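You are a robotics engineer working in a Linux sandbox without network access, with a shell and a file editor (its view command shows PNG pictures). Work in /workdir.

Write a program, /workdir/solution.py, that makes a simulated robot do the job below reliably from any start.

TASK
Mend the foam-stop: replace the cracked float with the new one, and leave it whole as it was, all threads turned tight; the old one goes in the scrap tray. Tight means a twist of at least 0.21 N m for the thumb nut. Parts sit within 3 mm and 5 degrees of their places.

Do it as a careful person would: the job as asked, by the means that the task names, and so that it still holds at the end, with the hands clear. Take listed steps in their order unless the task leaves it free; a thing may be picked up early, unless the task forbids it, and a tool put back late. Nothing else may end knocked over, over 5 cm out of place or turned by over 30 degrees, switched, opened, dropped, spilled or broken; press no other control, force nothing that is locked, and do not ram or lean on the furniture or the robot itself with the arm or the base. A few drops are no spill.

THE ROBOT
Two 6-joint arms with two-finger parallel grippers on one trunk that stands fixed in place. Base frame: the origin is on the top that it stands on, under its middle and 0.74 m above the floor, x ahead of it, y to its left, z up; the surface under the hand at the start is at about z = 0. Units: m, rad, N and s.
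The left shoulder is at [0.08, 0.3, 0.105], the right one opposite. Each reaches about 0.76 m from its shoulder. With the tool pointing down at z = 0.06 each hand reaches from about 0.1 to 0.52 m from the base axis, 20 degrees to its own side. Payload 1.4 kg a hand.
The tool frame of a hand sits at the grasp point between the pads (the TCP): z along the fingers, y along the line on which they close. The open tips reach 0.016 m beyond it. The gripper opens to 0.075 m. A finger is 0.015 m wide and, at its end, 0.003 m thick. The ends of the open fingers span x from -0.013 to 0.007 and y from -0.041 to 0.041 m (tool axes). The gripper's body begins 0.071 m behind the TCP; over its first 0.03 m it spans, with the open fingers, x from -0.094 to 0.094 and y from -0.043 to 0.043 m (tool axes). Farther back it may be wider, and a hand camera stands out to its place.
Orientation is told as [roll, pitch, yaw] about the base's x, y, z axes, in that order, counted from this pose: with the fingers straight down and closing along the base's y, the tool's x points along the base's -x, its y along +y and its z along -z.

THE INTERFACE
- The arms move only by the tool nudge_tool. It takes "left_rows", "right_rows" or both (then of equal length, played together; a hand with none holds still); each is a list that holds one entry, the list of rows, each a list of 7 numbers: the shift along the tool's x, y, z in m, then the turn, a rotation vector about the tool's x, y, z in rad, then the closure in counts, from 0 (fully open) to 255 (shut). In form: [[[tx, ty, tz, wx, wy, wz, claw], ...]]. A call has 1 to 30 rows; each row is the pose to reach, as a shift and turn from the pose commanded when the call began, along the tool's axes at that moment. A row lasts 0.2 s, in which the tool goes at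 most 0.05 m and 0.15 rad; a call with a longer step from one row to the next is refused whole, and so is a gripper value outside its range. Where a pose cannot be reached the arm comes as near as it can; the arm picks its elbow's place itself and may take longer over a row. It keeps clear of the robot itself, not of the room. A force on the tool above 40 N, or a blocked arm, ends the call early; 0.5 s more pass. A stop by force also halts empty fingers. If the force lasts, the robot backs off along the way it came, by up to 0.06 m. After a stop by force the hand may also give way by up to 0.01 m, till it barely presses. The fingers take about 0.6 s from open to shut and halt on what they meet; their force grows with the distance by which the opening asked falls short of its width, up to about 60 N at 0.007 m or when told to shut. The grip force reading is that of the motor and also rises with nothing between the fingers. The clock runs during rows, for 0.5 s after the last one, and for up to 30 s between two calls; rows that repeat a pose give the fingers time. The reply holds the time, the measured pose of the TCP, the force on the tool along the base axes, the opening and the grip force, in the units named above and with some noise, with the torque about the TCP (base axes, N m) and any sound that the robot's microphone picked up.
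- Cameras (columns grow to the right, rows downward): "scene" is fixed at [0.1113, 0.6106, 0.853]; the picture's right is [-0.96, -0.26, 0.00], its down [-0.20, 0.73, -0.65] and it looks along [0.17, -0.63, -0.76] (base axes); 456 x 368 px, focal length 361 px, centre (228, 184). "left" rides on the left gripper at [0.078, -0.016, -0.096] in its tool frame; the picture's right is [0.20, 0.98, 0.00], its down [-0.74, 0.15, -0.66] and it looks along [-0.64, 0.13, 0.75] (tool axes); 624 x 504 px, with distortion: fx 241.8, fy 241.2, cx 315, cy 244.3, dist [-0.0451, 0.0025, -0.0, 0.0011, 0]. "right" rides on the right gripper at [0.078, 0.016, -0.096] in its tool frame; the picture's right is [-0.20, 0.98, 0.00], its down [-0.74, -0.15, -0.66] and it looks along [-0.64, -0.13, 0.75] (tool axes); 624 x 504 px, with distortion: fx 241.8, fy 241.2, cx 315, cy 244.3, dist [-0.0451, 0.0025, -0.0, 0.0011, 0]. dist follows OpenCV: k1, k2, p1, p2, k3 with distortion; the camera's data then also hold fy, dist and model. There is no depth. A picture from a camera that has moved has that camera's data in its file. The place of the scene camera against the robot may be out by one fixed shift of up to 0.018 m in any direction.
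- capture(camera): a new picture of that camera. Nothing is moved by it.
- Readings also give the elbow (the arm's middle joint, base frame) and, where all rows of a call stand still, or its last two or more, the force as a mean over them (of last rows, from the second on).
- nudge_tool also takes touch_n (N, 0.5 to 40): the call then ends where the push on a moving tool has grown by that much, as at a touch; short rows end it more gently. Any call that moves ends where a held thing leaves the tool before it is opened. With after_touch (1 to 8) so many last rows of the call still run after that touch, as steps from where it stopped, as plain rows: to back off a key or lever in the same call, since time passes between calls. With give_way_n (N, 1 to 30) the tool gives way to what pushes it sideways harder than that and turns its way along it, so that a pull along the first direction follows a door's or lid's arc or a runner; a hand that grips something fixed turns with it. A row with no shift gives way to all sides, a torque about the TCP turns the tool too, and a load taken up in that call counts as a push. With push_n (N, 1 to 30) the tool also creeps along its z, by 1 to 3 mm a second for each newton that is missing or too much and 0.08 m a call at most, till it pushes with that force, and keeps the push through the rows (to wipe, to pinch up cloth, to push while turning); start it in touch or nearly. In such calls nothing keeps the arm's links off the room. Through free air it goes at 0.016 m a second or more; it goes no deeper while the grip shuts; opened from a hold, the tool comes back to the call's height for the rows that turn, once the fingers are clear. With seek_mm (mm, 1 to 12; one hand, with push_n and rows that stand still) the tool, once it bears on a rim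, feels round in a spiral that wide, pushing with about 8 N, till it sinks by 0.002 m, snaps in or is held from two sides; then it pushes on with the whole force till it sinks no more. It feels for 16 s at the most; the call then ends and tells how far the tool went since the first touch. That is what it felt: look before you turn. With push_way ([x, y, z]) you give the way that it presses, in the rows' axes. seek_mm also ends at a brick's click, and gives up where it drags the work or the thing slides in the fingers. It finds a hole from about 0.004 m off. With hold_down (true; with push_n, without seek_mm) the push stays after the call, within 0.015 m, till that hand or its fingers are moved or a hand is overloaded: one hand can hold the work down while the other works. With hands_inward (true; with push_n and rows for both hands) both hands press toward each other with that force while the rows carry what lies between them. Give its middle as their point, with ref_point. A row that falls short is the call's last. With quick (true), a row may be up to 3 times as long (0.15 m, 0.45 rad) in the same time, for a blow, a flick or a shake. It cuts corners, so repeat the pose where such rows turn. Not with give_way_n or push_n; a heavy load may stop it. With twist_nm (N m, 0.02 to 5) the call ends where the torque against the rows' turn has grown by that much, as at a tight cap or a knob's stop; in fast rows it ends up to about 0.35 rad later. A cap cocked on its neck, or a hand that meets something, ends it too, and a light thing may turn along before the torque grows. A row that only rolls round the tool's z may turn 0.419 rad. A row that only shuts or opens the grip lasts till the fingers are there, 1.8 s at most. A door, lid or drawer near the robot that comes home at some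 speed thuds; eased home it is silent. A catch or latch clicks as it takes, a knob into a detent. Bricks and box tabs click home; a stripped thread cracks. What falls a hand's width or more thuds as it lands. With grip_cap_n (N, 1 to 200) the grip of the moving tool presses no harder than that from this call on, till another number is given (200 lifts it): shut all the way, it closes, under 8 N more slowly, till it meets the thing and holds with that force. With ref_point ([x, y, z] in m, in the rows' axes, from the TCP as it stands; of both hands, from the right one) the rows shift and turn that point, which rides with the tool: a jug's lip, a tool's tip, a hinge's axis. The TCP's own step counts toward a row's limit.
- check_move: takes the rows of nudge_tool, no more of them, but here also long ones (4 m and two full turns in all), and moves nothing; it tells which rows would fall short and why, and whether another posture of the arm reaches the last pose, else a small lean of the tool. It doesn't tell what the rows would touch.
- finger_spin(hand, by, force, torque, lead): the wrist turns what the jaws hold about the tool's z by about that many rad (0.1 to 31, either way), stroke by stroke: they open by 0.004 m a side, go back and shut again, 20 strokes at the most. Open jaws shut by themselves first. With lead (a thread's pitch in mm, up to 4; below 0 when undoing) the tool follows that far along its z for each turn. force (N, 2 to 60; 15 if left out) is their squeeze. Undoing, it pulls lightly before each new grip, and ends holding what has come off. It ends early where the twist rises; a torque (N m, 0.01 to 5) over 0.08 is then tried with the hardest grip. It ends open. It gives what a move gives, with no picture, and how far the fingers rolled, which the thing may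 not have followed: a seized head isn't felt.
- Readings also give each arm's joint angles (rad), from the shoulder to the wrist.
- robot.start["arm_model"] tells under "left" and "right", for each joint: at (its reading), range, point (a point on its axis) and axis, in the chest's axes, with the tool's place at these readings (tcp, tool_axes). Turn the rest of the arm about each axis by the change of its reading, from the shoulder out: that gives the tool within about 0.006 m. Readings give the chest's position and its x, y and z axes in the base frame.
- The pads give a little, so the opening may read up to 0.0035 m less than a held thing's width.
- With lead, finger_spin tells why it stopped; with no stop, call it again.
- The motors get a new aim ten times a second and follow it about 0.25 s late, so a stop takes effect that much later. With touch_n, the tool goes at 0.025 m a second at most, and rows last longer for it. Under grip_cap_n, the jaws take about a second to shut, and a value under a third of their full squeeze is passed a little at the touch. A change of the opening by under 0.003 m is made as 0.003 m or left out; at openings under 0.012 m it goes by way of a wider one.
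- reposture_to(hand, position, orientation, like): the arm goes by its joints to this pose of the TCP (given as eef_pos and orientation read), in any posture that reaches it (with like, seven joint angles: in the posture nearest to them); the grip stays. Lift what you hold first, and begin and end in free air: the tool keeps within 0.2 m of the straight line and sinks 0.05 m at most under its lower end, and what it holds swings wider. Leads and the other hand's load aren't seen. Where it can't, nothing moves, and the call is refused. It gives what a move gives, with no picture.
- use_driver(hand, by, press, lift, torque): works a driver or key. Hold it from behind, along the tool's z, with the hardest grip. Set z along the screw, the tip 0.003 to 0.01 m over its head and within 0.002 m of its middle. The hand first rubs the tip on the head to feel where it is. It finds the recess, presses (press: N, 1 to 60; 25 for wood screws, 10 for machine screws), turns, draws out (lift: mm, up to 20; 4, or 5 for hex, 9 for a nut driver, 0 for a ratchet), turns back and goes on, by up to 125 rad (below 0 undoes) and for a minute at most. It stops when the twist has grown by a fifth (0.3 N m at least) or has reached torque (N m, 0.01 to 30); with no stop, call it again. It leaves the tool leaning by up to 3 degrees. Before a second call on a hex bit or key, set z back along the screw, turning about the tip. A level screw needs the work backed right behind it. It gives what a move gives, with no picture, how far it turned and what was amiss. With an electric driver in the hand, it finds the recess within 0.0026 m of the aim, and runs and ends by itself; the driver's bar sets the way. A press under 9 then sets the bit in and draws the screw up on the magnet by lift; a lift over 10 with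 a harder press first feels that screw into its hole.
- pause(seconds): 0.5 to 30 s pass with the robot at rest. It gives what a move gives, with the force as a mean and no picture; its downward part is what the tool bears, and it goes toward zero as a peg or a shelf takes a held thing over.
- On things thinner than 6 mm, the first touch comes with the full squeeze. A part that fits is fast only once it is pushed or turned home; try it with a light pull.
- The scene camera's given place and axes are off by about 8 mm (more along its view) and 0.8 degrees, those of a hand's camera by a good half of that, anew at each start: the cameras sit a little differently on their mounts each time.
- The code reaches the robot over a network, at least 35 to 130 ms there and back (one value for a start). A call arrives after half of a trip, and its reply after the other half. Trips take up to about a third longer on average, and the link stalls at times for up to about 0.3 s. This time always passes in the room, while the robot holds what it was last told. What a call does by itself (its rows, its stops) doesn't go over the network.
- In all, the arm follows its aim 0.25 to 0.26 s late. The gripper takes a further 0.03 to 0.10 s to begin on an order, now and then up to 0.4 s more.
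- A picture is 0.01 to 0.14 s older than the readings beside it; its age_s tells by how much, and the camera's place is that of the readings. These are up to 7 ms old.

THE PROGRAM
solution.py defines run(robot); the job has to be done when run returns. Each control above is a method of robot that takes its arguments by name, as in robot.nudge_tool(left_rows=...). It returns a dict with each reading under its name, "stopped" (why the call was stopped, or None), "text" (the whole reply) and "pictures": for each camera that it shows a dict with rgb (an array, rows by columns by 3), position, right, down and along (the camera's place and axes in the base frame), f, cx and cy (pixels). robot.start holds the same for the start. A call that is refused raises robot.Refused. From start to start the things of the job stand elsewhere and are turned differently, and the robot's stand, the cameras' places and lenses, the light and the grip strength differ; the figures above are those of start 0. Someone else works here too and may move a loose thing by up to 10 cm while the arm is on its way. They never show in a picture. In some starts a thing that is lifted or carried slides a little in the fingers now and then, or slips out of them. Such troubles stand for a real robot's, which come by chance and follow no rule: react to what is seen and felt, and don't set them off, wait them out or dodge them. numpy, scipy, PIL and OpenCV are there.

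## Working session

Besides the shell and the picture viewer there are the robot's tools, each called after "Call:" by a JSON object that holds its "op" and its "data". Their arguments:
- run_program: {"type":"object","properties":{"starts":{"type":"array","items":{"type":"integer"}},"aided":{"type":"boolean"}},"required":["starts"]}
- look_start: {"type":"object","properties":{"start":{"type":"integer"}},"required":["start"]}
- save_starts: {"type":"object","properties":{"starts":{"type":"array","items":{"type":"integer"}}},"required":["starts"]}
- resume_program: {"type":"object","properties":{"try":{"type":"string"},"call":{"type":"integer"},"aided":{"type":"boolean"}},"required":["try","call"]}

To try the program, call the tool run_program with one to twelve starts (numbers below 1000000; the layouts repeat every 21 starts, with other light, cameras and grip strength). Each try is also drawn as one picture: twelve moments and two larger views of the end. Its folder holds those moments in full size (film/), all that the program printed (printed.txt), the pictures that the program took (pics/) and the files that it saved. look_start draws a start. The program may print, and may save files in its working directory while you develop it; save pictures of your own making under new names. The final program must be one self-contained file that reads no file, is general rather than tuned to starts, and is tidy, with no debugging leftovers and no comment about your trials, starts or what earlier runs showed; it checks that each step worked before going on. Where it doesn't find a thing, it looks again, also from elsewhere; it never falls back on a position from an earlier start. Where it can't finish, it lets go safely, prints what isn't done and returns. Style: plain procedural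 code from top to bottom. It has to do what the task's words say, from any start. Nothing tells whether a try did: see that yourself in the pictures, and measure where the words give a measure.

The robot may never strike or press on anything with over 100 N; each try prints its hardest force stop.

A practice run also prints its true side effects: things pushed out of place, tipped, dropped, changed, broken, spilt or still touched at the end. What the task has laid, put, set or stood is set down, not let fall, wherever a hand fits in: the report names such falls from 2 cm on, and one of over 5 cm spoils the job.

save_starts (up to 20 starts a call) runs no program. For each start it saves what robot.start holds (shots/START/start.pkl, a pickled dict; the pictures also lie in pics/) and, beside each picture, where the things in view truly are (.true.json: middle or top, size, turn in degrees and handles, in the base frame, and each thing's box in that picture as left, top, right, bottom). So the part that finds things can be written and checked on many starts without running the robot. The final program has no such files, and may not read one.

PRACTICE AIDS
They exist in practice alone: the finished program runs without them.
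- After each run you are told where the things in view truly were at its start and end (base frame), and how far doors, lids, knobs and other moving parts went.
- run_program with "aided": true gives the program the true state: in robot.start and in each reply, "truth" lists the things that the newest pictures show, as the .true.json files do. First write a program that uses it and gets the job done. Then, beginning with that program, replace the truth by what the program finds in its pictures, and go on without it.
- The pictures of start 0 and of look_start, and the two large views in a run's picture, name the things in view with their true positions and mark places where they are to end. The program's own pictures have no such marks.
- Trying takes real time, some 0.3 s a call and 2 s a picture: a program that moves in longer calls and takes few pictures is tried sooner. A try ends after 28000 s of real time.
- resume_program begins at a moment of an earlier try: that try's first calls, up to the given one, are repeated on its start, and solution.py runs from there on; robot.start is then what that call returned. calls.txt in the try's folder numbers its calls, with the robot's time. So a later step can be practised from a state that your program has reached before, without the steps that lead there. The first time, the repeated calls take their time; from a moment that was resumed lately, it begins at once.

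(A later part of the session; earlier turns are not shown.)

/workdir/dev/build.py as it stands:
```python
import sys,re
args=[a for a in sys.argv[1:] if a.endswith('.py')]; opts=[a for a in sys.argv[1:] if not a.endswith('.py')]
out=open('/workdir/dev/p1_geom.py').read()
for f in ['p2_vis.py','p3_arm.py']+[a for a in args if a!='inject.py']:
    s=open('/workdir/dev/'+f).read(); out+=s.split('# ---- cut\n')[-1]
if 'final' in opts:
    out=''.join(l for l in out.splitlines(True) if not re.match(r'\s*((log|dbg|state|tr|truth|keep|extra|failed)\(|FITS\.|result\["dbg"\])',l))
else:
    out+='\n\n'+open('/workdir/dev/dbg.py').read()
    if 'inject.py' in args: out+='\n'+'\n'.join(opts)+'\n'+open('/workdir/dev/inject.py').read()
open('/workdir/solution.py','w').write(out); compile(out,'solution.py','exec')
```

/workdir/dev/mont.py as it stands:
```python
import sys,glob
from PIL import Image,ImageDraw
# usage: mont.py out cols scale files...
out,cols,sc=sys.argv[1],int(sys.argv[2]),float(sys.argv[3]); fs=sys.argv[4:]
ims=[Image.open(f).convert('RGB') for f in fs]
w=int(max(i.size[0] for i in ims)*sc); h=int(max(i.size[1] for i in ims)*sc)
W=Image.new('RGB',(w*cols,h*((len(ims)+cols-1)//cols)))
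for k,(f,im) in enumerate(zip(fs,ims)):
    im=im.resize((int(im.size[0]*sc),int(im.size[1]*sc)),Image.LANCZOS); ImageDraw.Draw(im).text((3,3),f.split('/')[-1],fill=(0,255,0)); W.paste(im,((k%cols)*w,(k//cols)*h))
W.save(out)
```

View /tmp/m51.png

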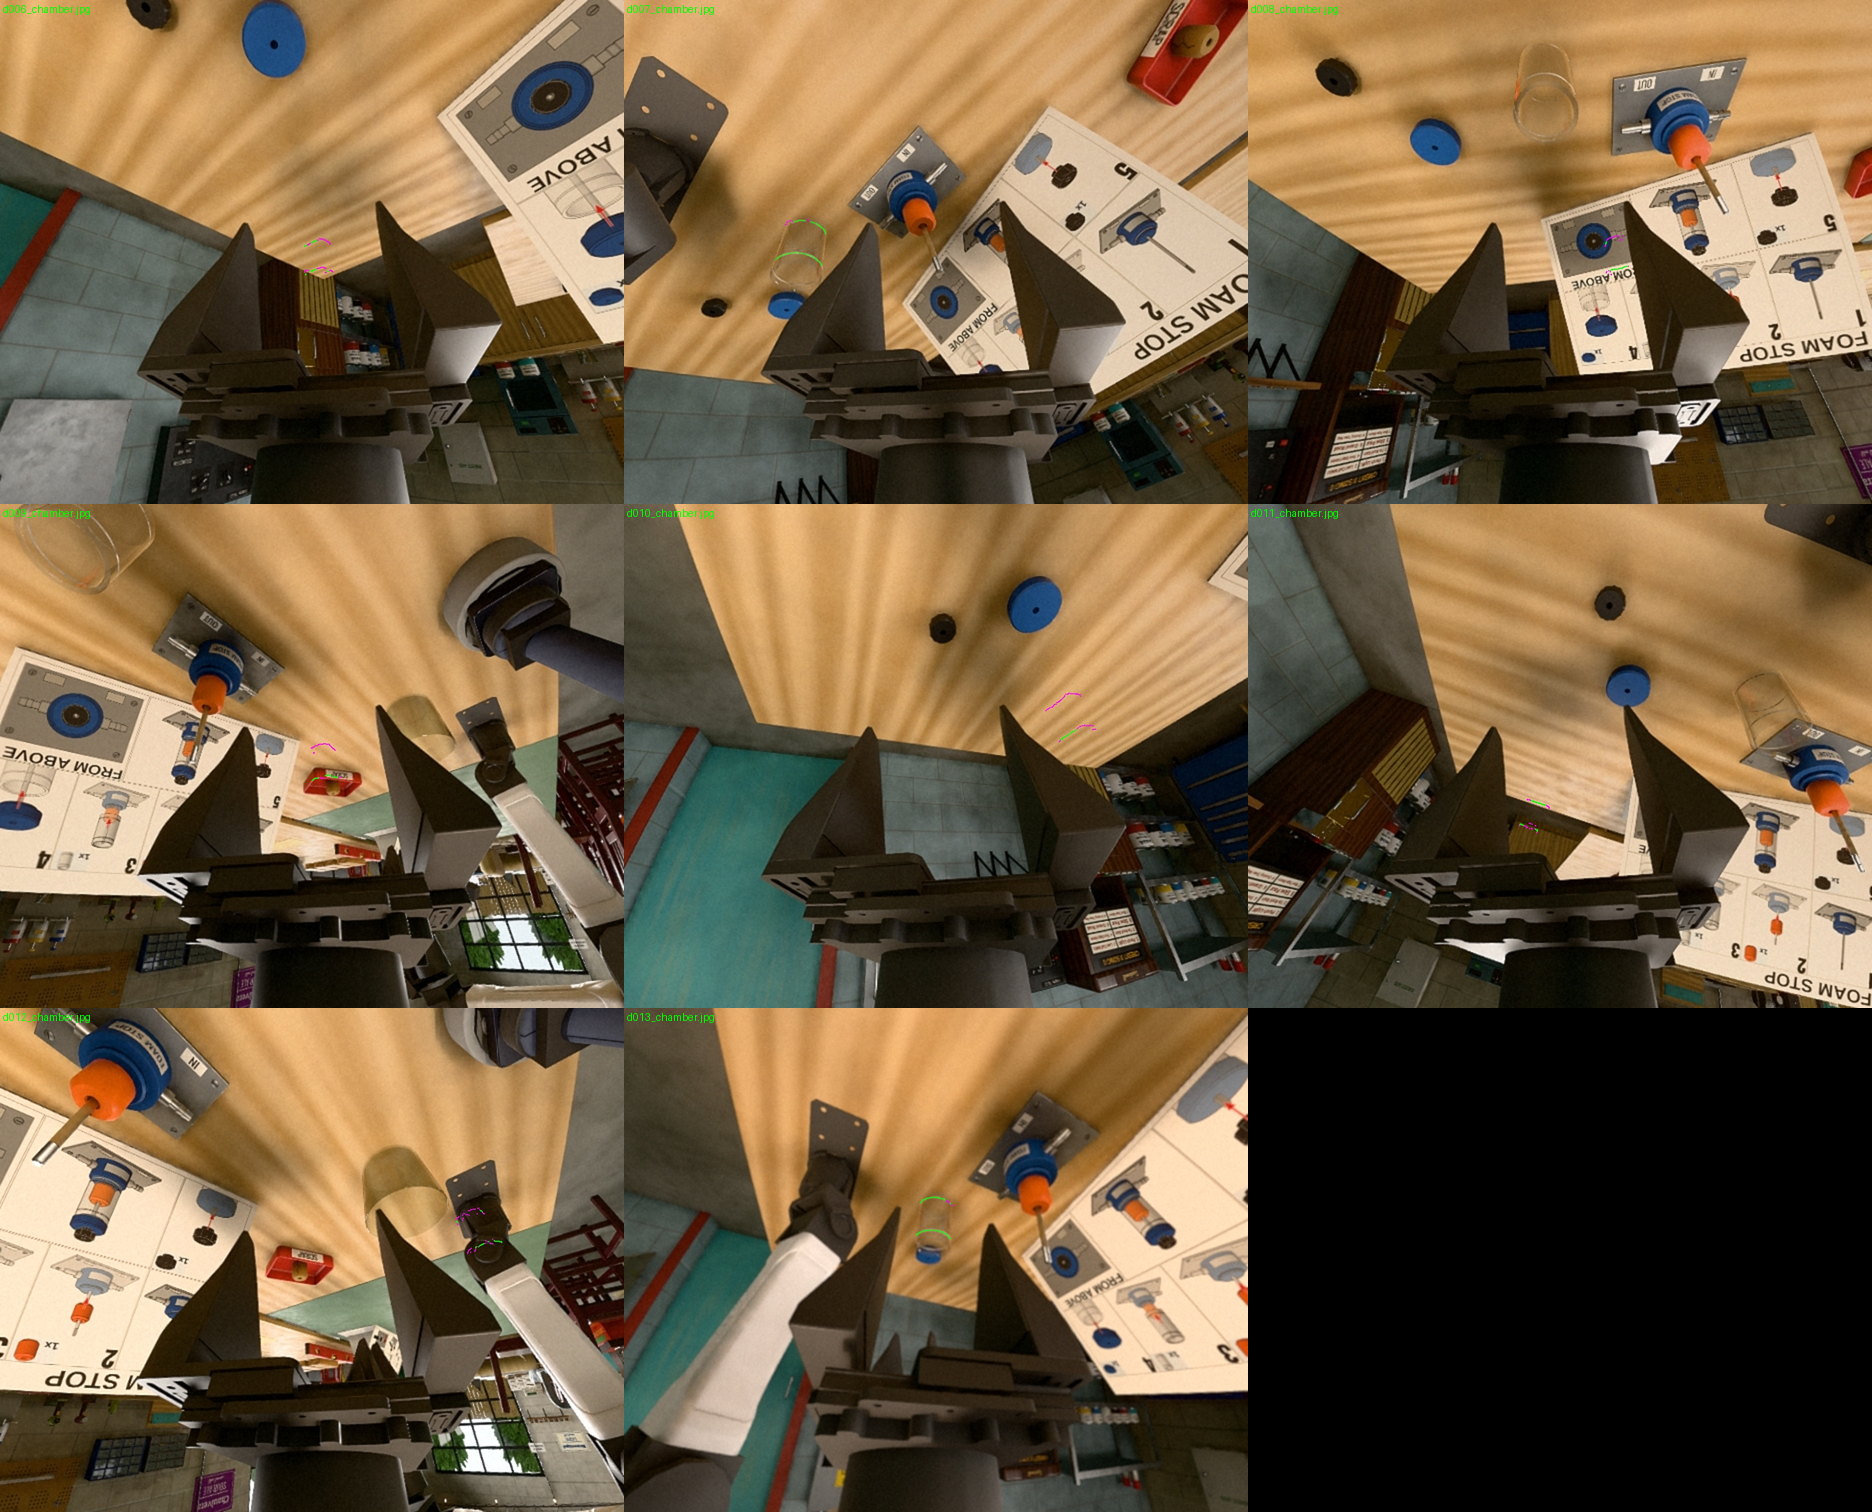

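```bash
cd /workdir/dev; python3 build.py p4_parts.py p5_job.py final; cat lint.py; python3 lint.py; awk 'length>120{print FILENAME": "FNR": "length}' ../solution.py; wc -l ../solution.py; grep -n -i "truth\|dbg\|log(\|pickle\|open(\|aided\|start " ../solution.py; python3 -m pyflakes ../solution.py 2>&1 | head
```

```text
import ast,sys,builtins
src=open('/workdir/solution.py').read(); tree=ast.parse(src)
loads={n.id for n in ast.walk(tree) if isinstance(n,ast.Name) and isinstance(n.ctx,ast.Load)}
top=set()
for n in tree.body:
    if isinstance(n,(ast.FunctionDef,ast.ClassDef)): names=[n.name]
    elif isinstance(n,ast.Assign): names=[t.id for t in n.targets if isinstance(t,ast.Name)]
    elif isinstance(n,(ast.Import,ast.ImportFrom)): names=[a.asname or a.name for a in n.names]
    else: names=[]
    for x in names:
        if x in top: print('twice',x)
        top.add(x)
        if x not in loads and x!='run': print('unused top',x)
for f in [n for n in tree.body if isinstance(n,ast.FunctionDef)]:
    st={n.id for n in ast.walk(f) if isinstance(n,ast.Name) and isinstance(n.ctx,ast.Store)}
    args={a.arg for g in ast.walk(f) if isinstance(g,ast.arguments) for a in g.args+g.kwonlyargs+[x for x in (g.vararg,g.kwarg) if x]}
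    inner={g.name for g in ast.walk(f) if isinstance(g,(ast.FunctionDef,ast.ExceptHandler)) and g is not f and g.name}
    ld={n.id for n in ast.walk(f) if isinstance(n,ast.Name) and isinstance(n.ctx,ast.Load)}
    for x in (st|args)-ld-{'_'}: print('unused',f.name,x)
    for x in ld-st-args-top-inner-set(dir(builtins)): print('undefined',f.name,x)
    sh=(st|args)&top
    if sh: print('shadows',f.name,sh)
    # default args never passed
calls=[n for n in ast.walk(tree) if isinstance(n,ast.Call) and isinstance(n.func,ast.Name)]
for f in [n for n in tree.body if isinstance(n,ast.FunctionDef)]:
    a=f.args.args; nd=len(f.args.defaults)
    for k,arg in enumerate(a):
        if k>=len(a)-nd:
            cs=[c for c in calls if c.func.id==f.name]
            if not any(len(c.args)>k or any(isinstance(x,ast.Starred) for x in c.args) or any(kw.arg in(arg.arg,None) for kw in c.keywords) for c in cs): print('default never given',f.name,arg.arg)
for i,l in enumerate(src.splitlines(),1):
    if len(l)>120: print(i,len(l),l.strip())
1821 ../solution.py
129:    light = np.log(soft.max(2) + 12)
130:    warm = np.log((r + 8) / (g + 8))
131:    yellow = np.log((g + 8) / (b + 8)) - 2 * warm
145:        "tan": np.log((r + 8) / (b + 8)),
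148:        "white": 2.5 * np.log(cv2.GaussianBlur(rgb[..., 2], (0, 0), 1.0) + 20),
272:    T = guess.copy() if start is None else start.copy()
504:    seek = 0 if pixels < 6 or start is not None else 2 * int(min(pixels, 12 if what == "tool" else 40) / 2)
571:    return [swung(job, hand, swing * k / n) @ start @ step(d * k / n) for k in range(1, n + 1)]
python3.13: No module named pyflakes
```

```bash
cd /workdir/dev; mkdir -p old/v052; cp p[1-5]_*.py old/v052/; cp ../solution.py old/v052/final.py
```

```text
(no output)
```

Call:
{"op": "run_program", "data": {"starts": [3000,3001,3002,3003,3004,3005,3006,3007,3008,3009,3010,3011]}}

```text
start 3000: the program ran to its end; ended at 494 s after 318 calls; force stops 0; side effects: none; picture: runs/052_start3000/film.png
truly, at the start (base frame, m): new float middle [0.283, -0.309, 0.02], turned 85.0 degrees; clear chamber middle [0.245, -0.152, 0.087], turned -90.0 degrees; chamber cover middle [0.245, -0.152, 0.136], turned -90.0 degrees; thumb nut middle [0.245, -0.152, 0.158], turned -90.0 degrees; cracked float middle [0.245, -0.152, 0.07], turned -90.0 degrees; scrap tray top [0.326, 0.231, 0.004], turned -70.0 degrees; scrap tray middle [0.326, 0.231, 0.015], turned -70.0 degrees; leaflet middle [0.542, -0.001, 0.133], turned -92.0 degrees; cup of pale blue paint middle [0.105, 0.128, 0.045], turned -78.0 degrees
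truly, at the end (base frame, m): new float middle [0.244, -0.152, 0.07], turned 126.0 degrees; clear chamber middle [0.244, -0.152, 0.087], turned -69.0 degrees; chamber cover middle [0.244, -0.152, 0.136], turned 150.0 degrees; thumb nut middle [0.245, -0.152, 0.158], turned -84.0 degrees; cracked float middle [0.329, 0.232, 0.024], turned -36.0 degrees; scrap tray top [0.326, 0.231, 0.004], turned -70.0 degrees; scrap tray middle [0.326, 0.231, 0.015], turned -70.0 degrees; cup of pale blue paint middle [0.105, 0.128, 0.045], turned -78.0 degrees; leaflet middle [0.542, -0.001, 0.133], turned -92.0 degrees
The thumb nut took 6.1 turns and a twist of 0.42 N m.
The new float is in, the thumb nut is tight and the old float is in the scrap tray.

start 3001: the program ran to its end; ended at 599 s after 376 calls; force stops 0; side effects: none; picture: runs/052_start3001/film.png
truly, at the start (base frame, m): new float middle [0.379, -0.423, 0.02], turned 113.0 degrees; clear chamber middle [0.295, -0.152, 0.087], turned -90.0 degrees; chamber cover middle [0.295, -0.152, 0.136], turned -90.0 degrees; thumb nut middle [0.295, -0.152, 0.158], turned -90.0 degrees; cracked float middle [0.295, -0.152, 0.07], turned -90.0 degrees; scrap tray top [0.489, 0.312, 0.004], turned -51.0 degrees; scrap tray middle [0.489, 0.312, 0.015], turned -51.0 degrees; cup of pale blue paint middle [0.155, 0.128, 0.045], turned -78.0 degrees; leaflet middle [0.539, -0.023, 0.133], turned -79.0 degrees
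truly, at the end (base frame, m): new float middle [0.295, -0.153, 0.07], turned 167.0 degrees; clear chamber middle [0.295, -0.153, 0.087], turned -88.0 degrees; chamber cover middle [0.295, -0.152, 0.136], turned -77.0 degrees; thumb nut middle [0.295, -0.152, 0.158], turned -88.0 degrees; cracked float middle [0.489, 0.314, 0.024], turned 21.0 degrees; scrap tray top [0.489, 0.312, 0.004], turned -51.0 degrees; scrap tray middle [0.489, 0.312, 0.015], turned -51.0 degrees; cup of pale blue paint middle [0.155, 0.128, 0.045], turned -78.0 degrees; leaflet middle [0.539, -0.023, 0.133], turned -79.0 degrees
The old float has left the fingers.
The cover has left the fingers.
The cover has left the fingers.
The thumb nut has left the fingers.
The thumb nut has left the fingers.
The thumb nut took 6.1 turns and a twist of 0.43 N m.
The new float is in, the thumb nut is tight and the old float is in the scrap tray.

start 3002: the program ran to its end; ended at 483 s after 293 calls; force stops 0; side effects: none; picture: runs/052_start3002/film.png
truly, at the start (base frame, m): new float middle [0.354, -0.321, 0.02], turned -164.0 degrees; clear chamber middle [0.295, -0.152, 0.087], turned -90.0 degrees; chamber cover middle [0.295, -0.152, 0.136], turned -90.0 degrees; thumb nut middle [0.295, -0.152, 0.158], turned -90.0 degrees; cracked float middle [0.295, -0.152, 0.07], turned -90.0 degrees; scrap tray top [0.459, 0.33, 0.004], turned -79.0 degrees; scrap tray middle [0.459, 0.33, 0.015], turned -79.0 degrees; leaflet middle [0.54, -0.049, 0.133], turned -90.0 degrees; cup of pale blue paint middle [0.155, 0.128, 0.045], turned -78.0 degrees
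truly, at the end (base frame, m): new float middle [0.295, -0.153, 0.07], turned -128.0 degrees; clear chamber middle [0.295, -0.152, 0.087], turned -91.0 degrees; chamber cover middle [0.295, -0.152, 0.136], turned -88.0 degrees; thumb nut middle [0.295, -0.152, 0.158], turned -70.0 degrees; cracked float middle [0.461, 0.332, 0.024], turned -23.0 degrees; scrap tray top [0.459, 0.33, 0.004], turned -79.0 degrees; scrap tray middle [0.459, 0.33, 0.015], turned -79.0 degrees; cup of pale blue paint middle [0.155, 0.128, 0.045], turned -78.0 degrees; leaflet middle [0.54, -0.049, 0.133], turned -90.0 degrees
The thumb nut took 6.0 turns and a twist of 0.36 N m.
The new float is in, the thumb nut is tight and the old float is in the scrap tray.

start 3003: the program ran to its end; ended at 530 s after 312 calls; force stops 0; side effects: none; picture: runs/052_start3003/film.png
truly, at the start (base frame, m): new float middle [0.405, -0.279, 0.02], turned 111.0 degrees; clear chamber middle [0.295, -0.152, 0.087], turned -90.0 degrees; chamber cover middle [0.295, -0.152, 0.136], turned -90.0 degrees; thumb nut middle [0.295, -0.152, 0.158], turned -90.0 degrees; cracked float middle [0.295, -0.152, 0.07], turned -90.0 degrees; scrap tray top [0.457, 0.327, 0.004], turned -115.0 degrees; scrap tray middle [0.457, 0.327, 0.015], turned -115.0 degrees; cup of pale blue paint middle [0.155, 0.128, 0.045], turned -78.0 degrees; leaflet middle [0.575, -0.016, 0.133], turned -103.0 degrees
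truly, at the end (base frame, m): cracked float middle [0.457, 0.33, 0.024], turned -23.0 degrees; scrap tray top [0.457, 0.327, 0.004], turned -115.0 degrees; scrap tray middle [0.457, 0.327, 0.015], turned -115.0 degrees; cup of pale blue paint middle [0.155, 0.128, 0.045], turned -78.0 degrees; leaflet middle [0.575, -0.016, 0.133], turned -103.0 degrees
The thumb nut has left the fingers.
The thumb nut took 6.1 turns and a twist of 0.45 N m.
The new float is in, the thumb nut is tight and the old float is in the scrap tray.

start 3004: the program ran to its end; ended at 506 s after 304 calls; force stops 0; side effects: none; picture: runs/052_start3004/film.png
truly, at the start (base frame, m): new float middle [0.24, -0.324, 0.02], turned 42.0 degrees; clear chamber middle [0.295, -0.102, 0.087], turned -90.0 degrees; chamber cover middle [0.295, -0.102, 0.136], turned -90.0 degrees; thumb nut middle [0.295, -0.102, 0.158], turned -90.0 degrees; cracked float middle [0.295, -0.102, 0.07], turned -90.0 degrees; scrap tray top [0.379, 0.266, 0.004], turned -105.0 degrees; scrap tray middle [0.379, 0.266, 0.015], turned -105.0 degrees; leaflet middle [0.533, -0.103, 0.133], turned -88.0 degrees; cup of pale blue paint middle [0.155, 0.178, 0.045], turned -78.0 degrees
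truly, at the end (base frame, m): new float middle [0.295, -0.103, 0.07], turned 120.0 degrees; clear chamber middle [0.295, -0.101, 0.087], turned -85.0 degrees; chamber cover middle [0.295, -0.101, 0.136], turned -79.0 degrees; thumb nut middle [0.295, -0.102, 0.158], turned -82.0 degrees; cracked float middle [0.381, 0.267, 0.024], turned -49.0 degrees; scrap tray top [0.383, 0.265, 0.004], turned -105.0 degrees; scrap tray middle [0.383, 0.265, 0.015], turned -105.0 degrees; cup of pale blue paint middle [0.155, 0.178, 0.045], turned -78.0 degrees; leaflet middle [0.533, -0.103, 0.133], turned -88.0 degrees
The thumb nut took 6.1 turns and a twist of 0.45 N m.
The new float is in, the thumb nut is tight and the old float is in the scrap tray.

start 3005: the program ran to its end; ended at 539 s after 340 calls; force stops 0; side effects: none; picture: runs/052_start3005/film.png
truly, at the start (base frame, m): new float middle [0.363, -0.302, 0.02], turned 174.0 degrees; clear chamber middle [0.295, -0.152, 0.087], turned -90.0 degrees; chamber cover middle [0.295, -0.152, 0.136], turned -90.0 degrees; thumb nut middle [0.295, -0.152, 0.158], turned -90.0 degrees; cracked float middle [0.295, -0.152, 0.07], turned -90.0 degrees; scrap tray top [0.365, 0.315, 0.004], turned -61.0 degrees; scrap tray middle [0.365, 0.315, 0.015], turned -61.0 degrees; leaflet middle [0.534, -0.163, 0.133], turned -83.0 degrees; cup of pale blue paint middle [0.155, 0.128, 0.045], turned -78.0 degrees
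truly, at the end (base frame, m): new float middle [0.295, -0.152, 0.07], turned -154.0 degrees; clear chamber middle [0.295, -0.151, 0.087], turned -86.0 degrees; chamber cover middle [0.295, -0.151, 0.136], turned -91.0 degrees; thumb nut middle [0.295, -0.152, 0.158], turned -104.0 degrees; cracked float middle [0.368, 0.317, 0.024], turned -22.0 degrees; scrap tray top [0.365, 0.315, 0.004], turned -61.0 degrees; scrap tray middle [0.365, 0.315, 0.015], turned -61.0 degrees; cup of pale blue paint middle [0.155, 0.128, 0.045], turned -78.0 degrees; leaflet middle [0.534, -0.163, 0.133], turned -83.0 degrees
The cover has left the fingers.
The cover has left the fingers.
The thumb nut took 6.0 turns and a twist of 0.50 N m.
The new float is in, the thumb nut is tight and the old float is in the scrap tray.

start 3006: the program ran to its end; ended at 556 s after 350 calls; force stops 0; side effects: none; picture: runs/052_start3006/film.png
truly, at the start (base frame, m): new float middle [0.208, -0.21, 0.02], turned 101.0 degrees; clear chamber middle [0.295, -0.152, 0.087], turned -90.0 degrees; chamber cover middle [0.295, -0.152, 0.136], turned -90.0 degrees; thumb nut middle [0.295, -0.152, 0.158], turned -90.0 degrees; cracked float middle [0.295, -0.152, 0.07], turned -90.0 degrees; scrap tray top [0.437, 0.336, 0.004], turned -76.0 degrees; scrap tray middle [0.437, 0.336, 0.015], turned -76.0 degrees; leaflet middle [0.546, -0.156, 0.133], turned -78.0 degrees; cup of pale blue paint middle [0.155, 0.128, 0.045], turned -78.0 degrees
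truly, at the end (base frame, m): new float middle [0.295, -0.152, 0.07], turned 132.0 degrees; clear chamber middle [0.296, -0.152, 0.087], turned -90.0 degrees; chamber cover middle [0.295, -0.151, 0.136], turned -83.0 degrees; thumb nut middle [0.295, -0.152, 0.158], turned 66.0 degrees; cracked float middle [0.442, 0.339, 0.024], turned -21.0 degrees; scrap tray top [0.437, 0.336, 0.004], turned -76.0 degrees; scrap tray middle [0.437, 0.336, 0.015], turned -76.0 degrees; cup of pale blue paint middle [0.155, 0.128, 0.045], turned -78.0 degrees; leaflet middle [0.546, -0.156, 0.133], turned -78.0 degrees
The thumb nut has left the fingers.
The chamber has left the fingers.
The thumb nut has left the fingers.
The thumb nut has left the fingers.
The thumb nut took 6.1 turns and a twist of 0.41 N m.
The new float is in, the thumb nut is tight and the old float is in the scrap tray.

start 3007: the program ran to its end; ended at 505 s after 313 calls; force stops 0; side effects: none; picture: runs/052_start3007/film.png
truly, at the start (base frame, m): new float middle [0.3, -0.364, 0.02], turned 73.0 degrees; clear chamber middle [0.295, -0.152, 0.087], turned -90.0 degrees; chamber cover middle [0.295, -0.152, 0.136], turned -90.0 degrees; thumb nut middle [0.295, -0.152, 0.158], turned -90.0 degrees; cracked float middle [0.295, -0.152, 0.07], turned -90.0 degrees; scrap tray top [0.354, 0.353, 0.004], turned -92.0 degrees; scrap tray middle [0.354, 0.353, 0.015], turned -92.0 degrees; leaflet middle [0.489, -0.011, 0.133], turned -84.0 degrees; cup of pale blue paint middle [0.155, 0.128, 0.045], turned -78.0 degrees
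truly, at the end (base frame, m): new float middle [0.295, -0.153, 0.07], turned 121.0 degrees; clear chamber middle [0.295, -0.152, 0.087], turned -89.0 degrees; chamber cover middle [0.295, -0.151, 0.136], turned -94.0 degrees; thumb nut middle [0.295, -0.152, 0.158], turned -60.0 degrees; cracked float middle [0.355, 0.353, 0.024], turned -17.0 degrees; scrap tray top [0.354, 0.353, 0.004], turned -92.0 degrees; scrap tray middle [0.354, 0.353, 0.015], turned -92.0 degrees; cup of pale blue paint middle [0.155, 0.128, 0.045], turned -78.0 degrees; leaflet middle [0.489, -0.011, 0.133], turned -84.0 degrees
The thumb nut has left the fingers.
The cover has left the fingers.
The thumb nut took 6.0 turns and a twist of 0.40 N m.
The new float is in, the thumb nut is tight and the old float is in the scrap tray.

start 3008: the program ran to its end; ended at 515 s after 306 calls; force stops 0; side effects: none; picture: runs/052_start3008/film.png
truly, at the start (base frame, m): new float middle [0.282, -0.24, 0.02], turned 80.0 degrees; chamber cover middle [0.295, -0.102, 0.136], turned -90.0 degrees; scrap tray top [0.431, 0.332, 0.004], turned -93.0 degrees; scrap tray middle [0.431, 0.332, 0.015], turned -93.0 degrees; leaflet middle [0.573, -0.162, 0.133], turned -82.0 degrees; cup of pale blue paint middle [0.155, 0.178, 0.045], turned -78.0 degrees
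truly, at the end (base frame, m): new float middle [0.295, -0.102, 0.07], turned 106.0 degrees; clear chamber middle [0.295, -0.103, 0.087], turned -90.0 degrees; chamber cover middle [0.295, -0.102, 0.136], turned -84.0 degrees; cracked float middle [0.433, 0.332, 0.024], turned -25.0 degrees; scrap tray top [0.431, 0.332, 0.004], turned -93.0 degrees; scrap tray middle [0.431, 0.332, 0.015], turned -93.0 degrees; cup of pale blue paint middle [0.155, 0.178, 0.045], turned -78.0 degrees; leaflet middle [0.573, -0.162, 0.133], turned -82.0 degrees
The thumb nut took 6.1 turns and a twist of 0.37 N m.
The new float is in, the thumb nut is tight and the old float is in the scrap tray.

start 3009: the program ran to its end; ended at 494 s after 293 calls; force stops 0; side effects: none; picture: runs/052_start3009/film.png
truly, at the start (base frame, m): new float middle [0.31, -0.034, 0.02], turned -97.0 degrees; clear chamber middle [0.295, -0.152, 0.087], turned -90.0 degrees; chamber cover middle [0.295, -0.152, 0.136], turned -90.0 degrees; thumb nut middle [0.295, -0.152, 0.158], turned -90.0 degrees; cracked float middle [0.295, -0.152, 0.07], turned -90.0 degrees; scrap tray top [0.425, 0.316, 0.004], turned -57.0 degrees; scrap tray middle [0.425, 0.316, 0.015], turned -57.0 degrees; leaflet middle [0.558, -0.14, 0.133], turned -100.0 degrees; cup of pale blue paint middle [0.155, 0.128, 0.045], turned -78.0 degrees
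truly, at the end (base frame, m): new float middle [0.295, -0.153, 0.07], turned -97.0 degrees; clear chamber middle [0.294, -0.152, 0.087], turned -84.0 degrees; chamber cover middle [0.295, -0.153, 0.136], turned -24.0 degrees; thumb nut middle [0.295, -0.152, 0.158], turned -82.0 degrees; cracked float middle [0.427, 0.317, 0.024], turned -24.0 degrees; scrap tray top [0.425, 0.316, 0.004], turned -57.0 degrees; scrap tray middle [0.425, 0.316, 0.015], turned -57.0 degrees; leaflet middle [0.558, -0.14, 0.133], turned -100.0 degrees
The thumb nut took 6.0 turns and a twist of 0.40 N m.
The new float is in, the thumb nut is tight and the old float is in the scrap tray.

start 3010: the program ran to its end; ended at 542 s after 324 calls; force stops 0; side effects: none; picture: runs/052_start3010/film.png
truly, at the start (base frame, m): new float middle [0.163, -0.421, 0.02], turned -44.0 degrees; clear chamber middle [0.295, -0.152, 0.087], turned -90.0 degrees; chamber cover middle [0.295, -0.152, 0.136], turned -90.0 degrees; thumb nut middle [0.295, -0.152, 0.158], turned -90.0 degrees; cracked float middle [0.295, -0.152, 0.07], turned -90.0 degrees; scrap tray top [0.427, 0.248, 0.004], turned -110.0 degrees; scrap tray middle [0.427, 0.248, 0.015], turned -110.0 degrees; leaflet middle [0.561, -0.25, 0.133], turned -74.0 degrees; cup of pale blue paint middle [0.155, 0.128, 0.045], turned -78.0 degrees
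truly, at the end (base frame, m): clear chamber middle [0.295, -0.151, 0.087], turned -90.0 degrees; chamber cover middle [0.295, -0.151, 0.136], turned -5.0 degrees; thumb nut middle [0.295, -0.152, 0.158], turned -80.0 degrees; cracked float middle [0.427, 0.248, 0.024], turned -38.0 degrees; scrap tray top [0.427, 0.248, 0.004], turned -110.0 degrees; scrap tray middle [0.427, 0.248, 0.015], turned -110.0 degrees; cup of pale blue paint middle [0.155, 0.128, 0.045], turned -78.0 degrees; leaflet middle [0.561, -0.25, 0.133], turned -74.0 degrees
The chamber has left the fingers.
The thumb nut took 6.0 turns and a twist of 0.37 N m.
The new float is in, the thumb nut is tight and the old float is in the scrap tray.

start 3011: the program ran to its end; ended at 585 s after 362 calls; force stops 0; side effects: none; picture: runs/052_start3011/film.png
truly, at the start (base frame, m): new float middle [0.234, -0.341, 0.02], turned -135.0 degrees; clear chamber middle [0.295, -0.152, 0.087], turned -90.0 degrees; chamber cover middle [0.295, -0.152, 0.136], turned -90.0 degrees; thumb nut middle [0.295, -0.152, 0.158], turned -90.0 degrees; cracked float middle [0.295, -0.152, 0.07], turned -90.0 degrees; scrap tray top [0.417, 0.241, 0.004], turned -61.0 degrees; scrap tray middle [0.417, 0.241, 0.015], turned -61.0 degrees; leaflet middle [0.498, -0.121, 0.133], turned -75.0 degrees; cup of pale blue paint middle [0.155, 0.128, 0.045], turned -78.0 degrees
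truly, at the end (base frame, m): new float middle [0.294, -0.153, 0.07], turned -164.0 degrees; clear chamber middle [0.295, -0.152, 0.087], turned -90.0 degrees; chamber cover middle [0.296, -0.152, 0.136], turned -90.0 degrees; thumb nut middle [0.295, -0.152, 0.158], turned -86.0 degrees; cracked float middle [0.417, 0.245, 0.024], turned -36.0 degrees; scrap tray top [0.417, 0.241, 0.004], turned -61.0 degrees; scrap tray middle [0.417, 0.241, 0.015], turned -61.0 degrees; cup of pale blue paint middle [0.155, 0.128, 0.045], turned -78.0 degrees; leaflet middle [0.498, -0.121, 0.133], turned -75.0 degrees
The new float has left the fingers.
The thumb nut has left the fingers.
The thumb nut has left the fingers.
The thumb nut took 6.1 turns and a twist of 0.43 N m.
The new float is in, the thumb nut is tight and the old float is in the scrap tray.
```

```bash
cd /workdir/dev; F=""; for s in 3003 3008 3010; do R=../runs/052_start$s; F="$F $(ls $R/pics/*right.png | tail -1) $(ls $R/film/* | tail -1)"; done; echo $F; python3 mont.py /tmp/m52.png 2 1.0 $F; ls ../runs/052_start3003/film
```

```text
../runs/052_start3003/pics/354_right.png ../runs/052_start3003/film/11_530s.png ../runs/052_start3008/pics/347_right.png ../runs/052_start3008/film/11_515s.png ../runs/052_start3010/pics/366_right.png ../runs/052_start3010/film/11_542s.png
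00_0s.png
01_24s.png
02_51s.png
03_75s.png
04_100s.png
05_129s.png
06_175s.png
07_220s.png
08_281s.png
09_351s.png
10_443s.png
11_530s.png
```

View /tmp/m52.png

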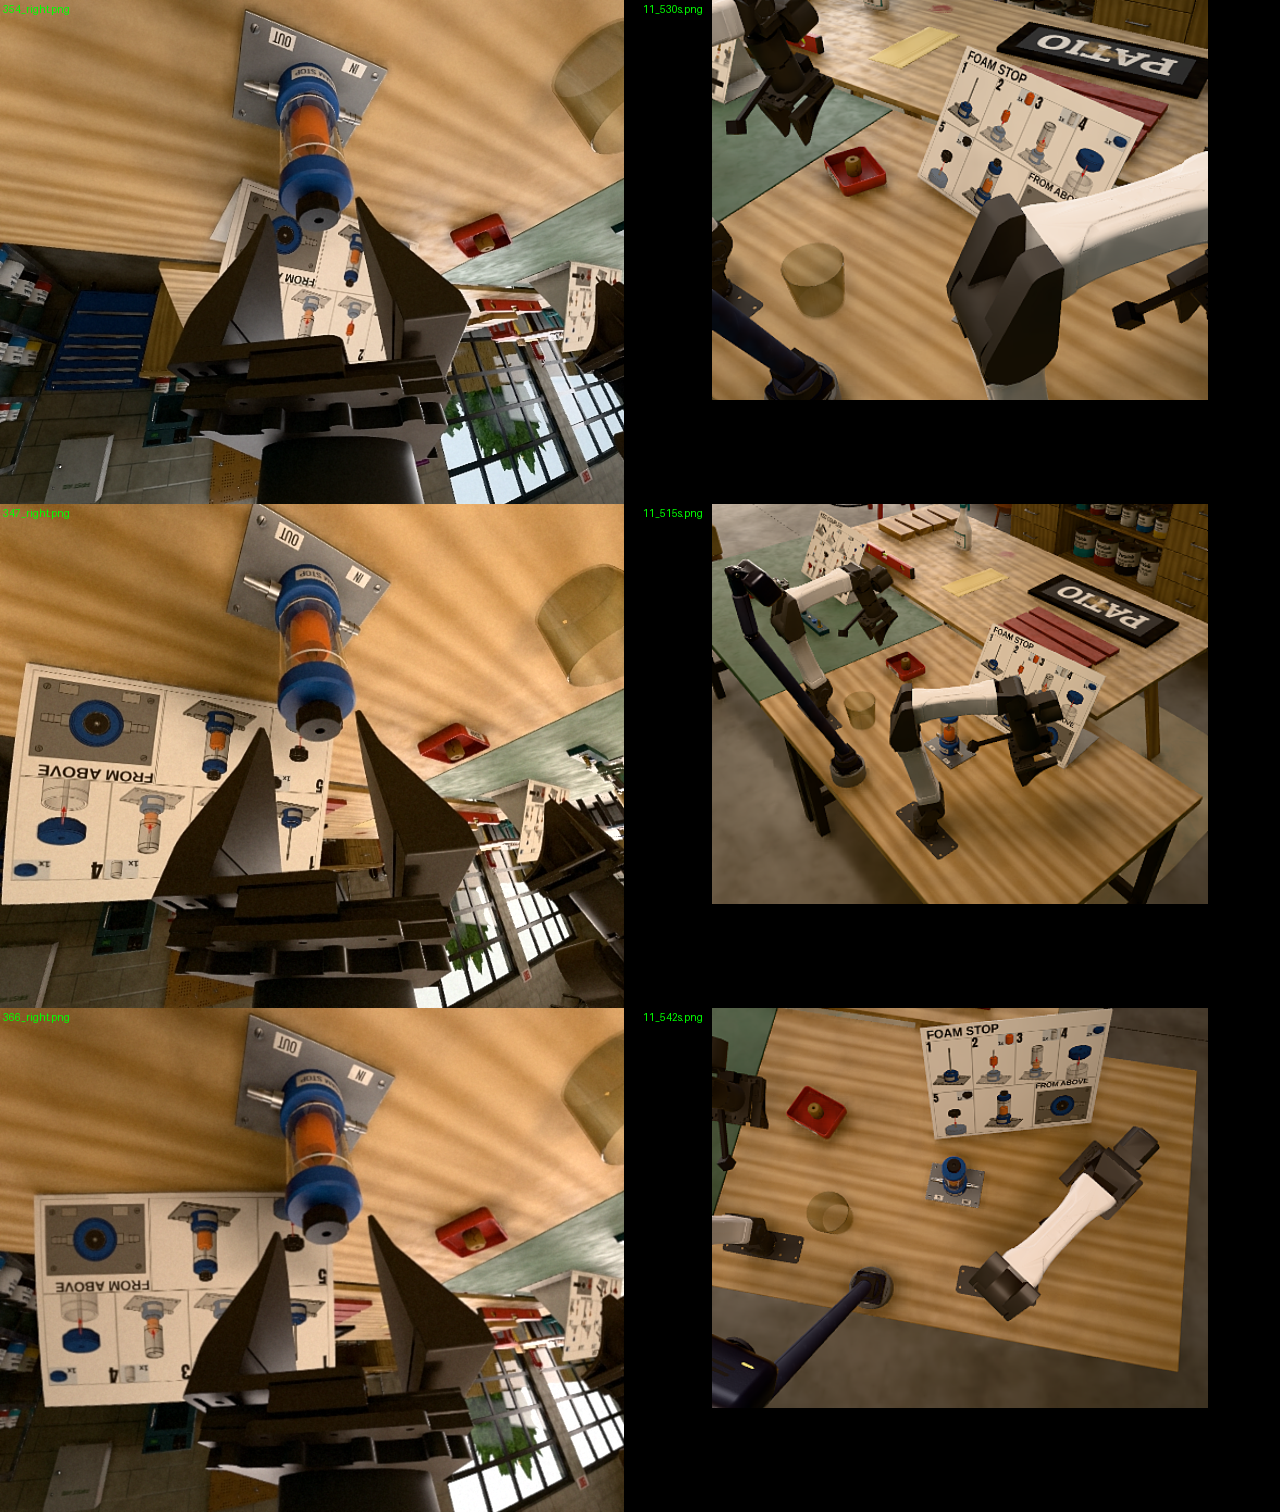

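```bash
cd /workdir/dev; python3 build.py p4_parts.py p5_job.py
```

```text
(no output)
```

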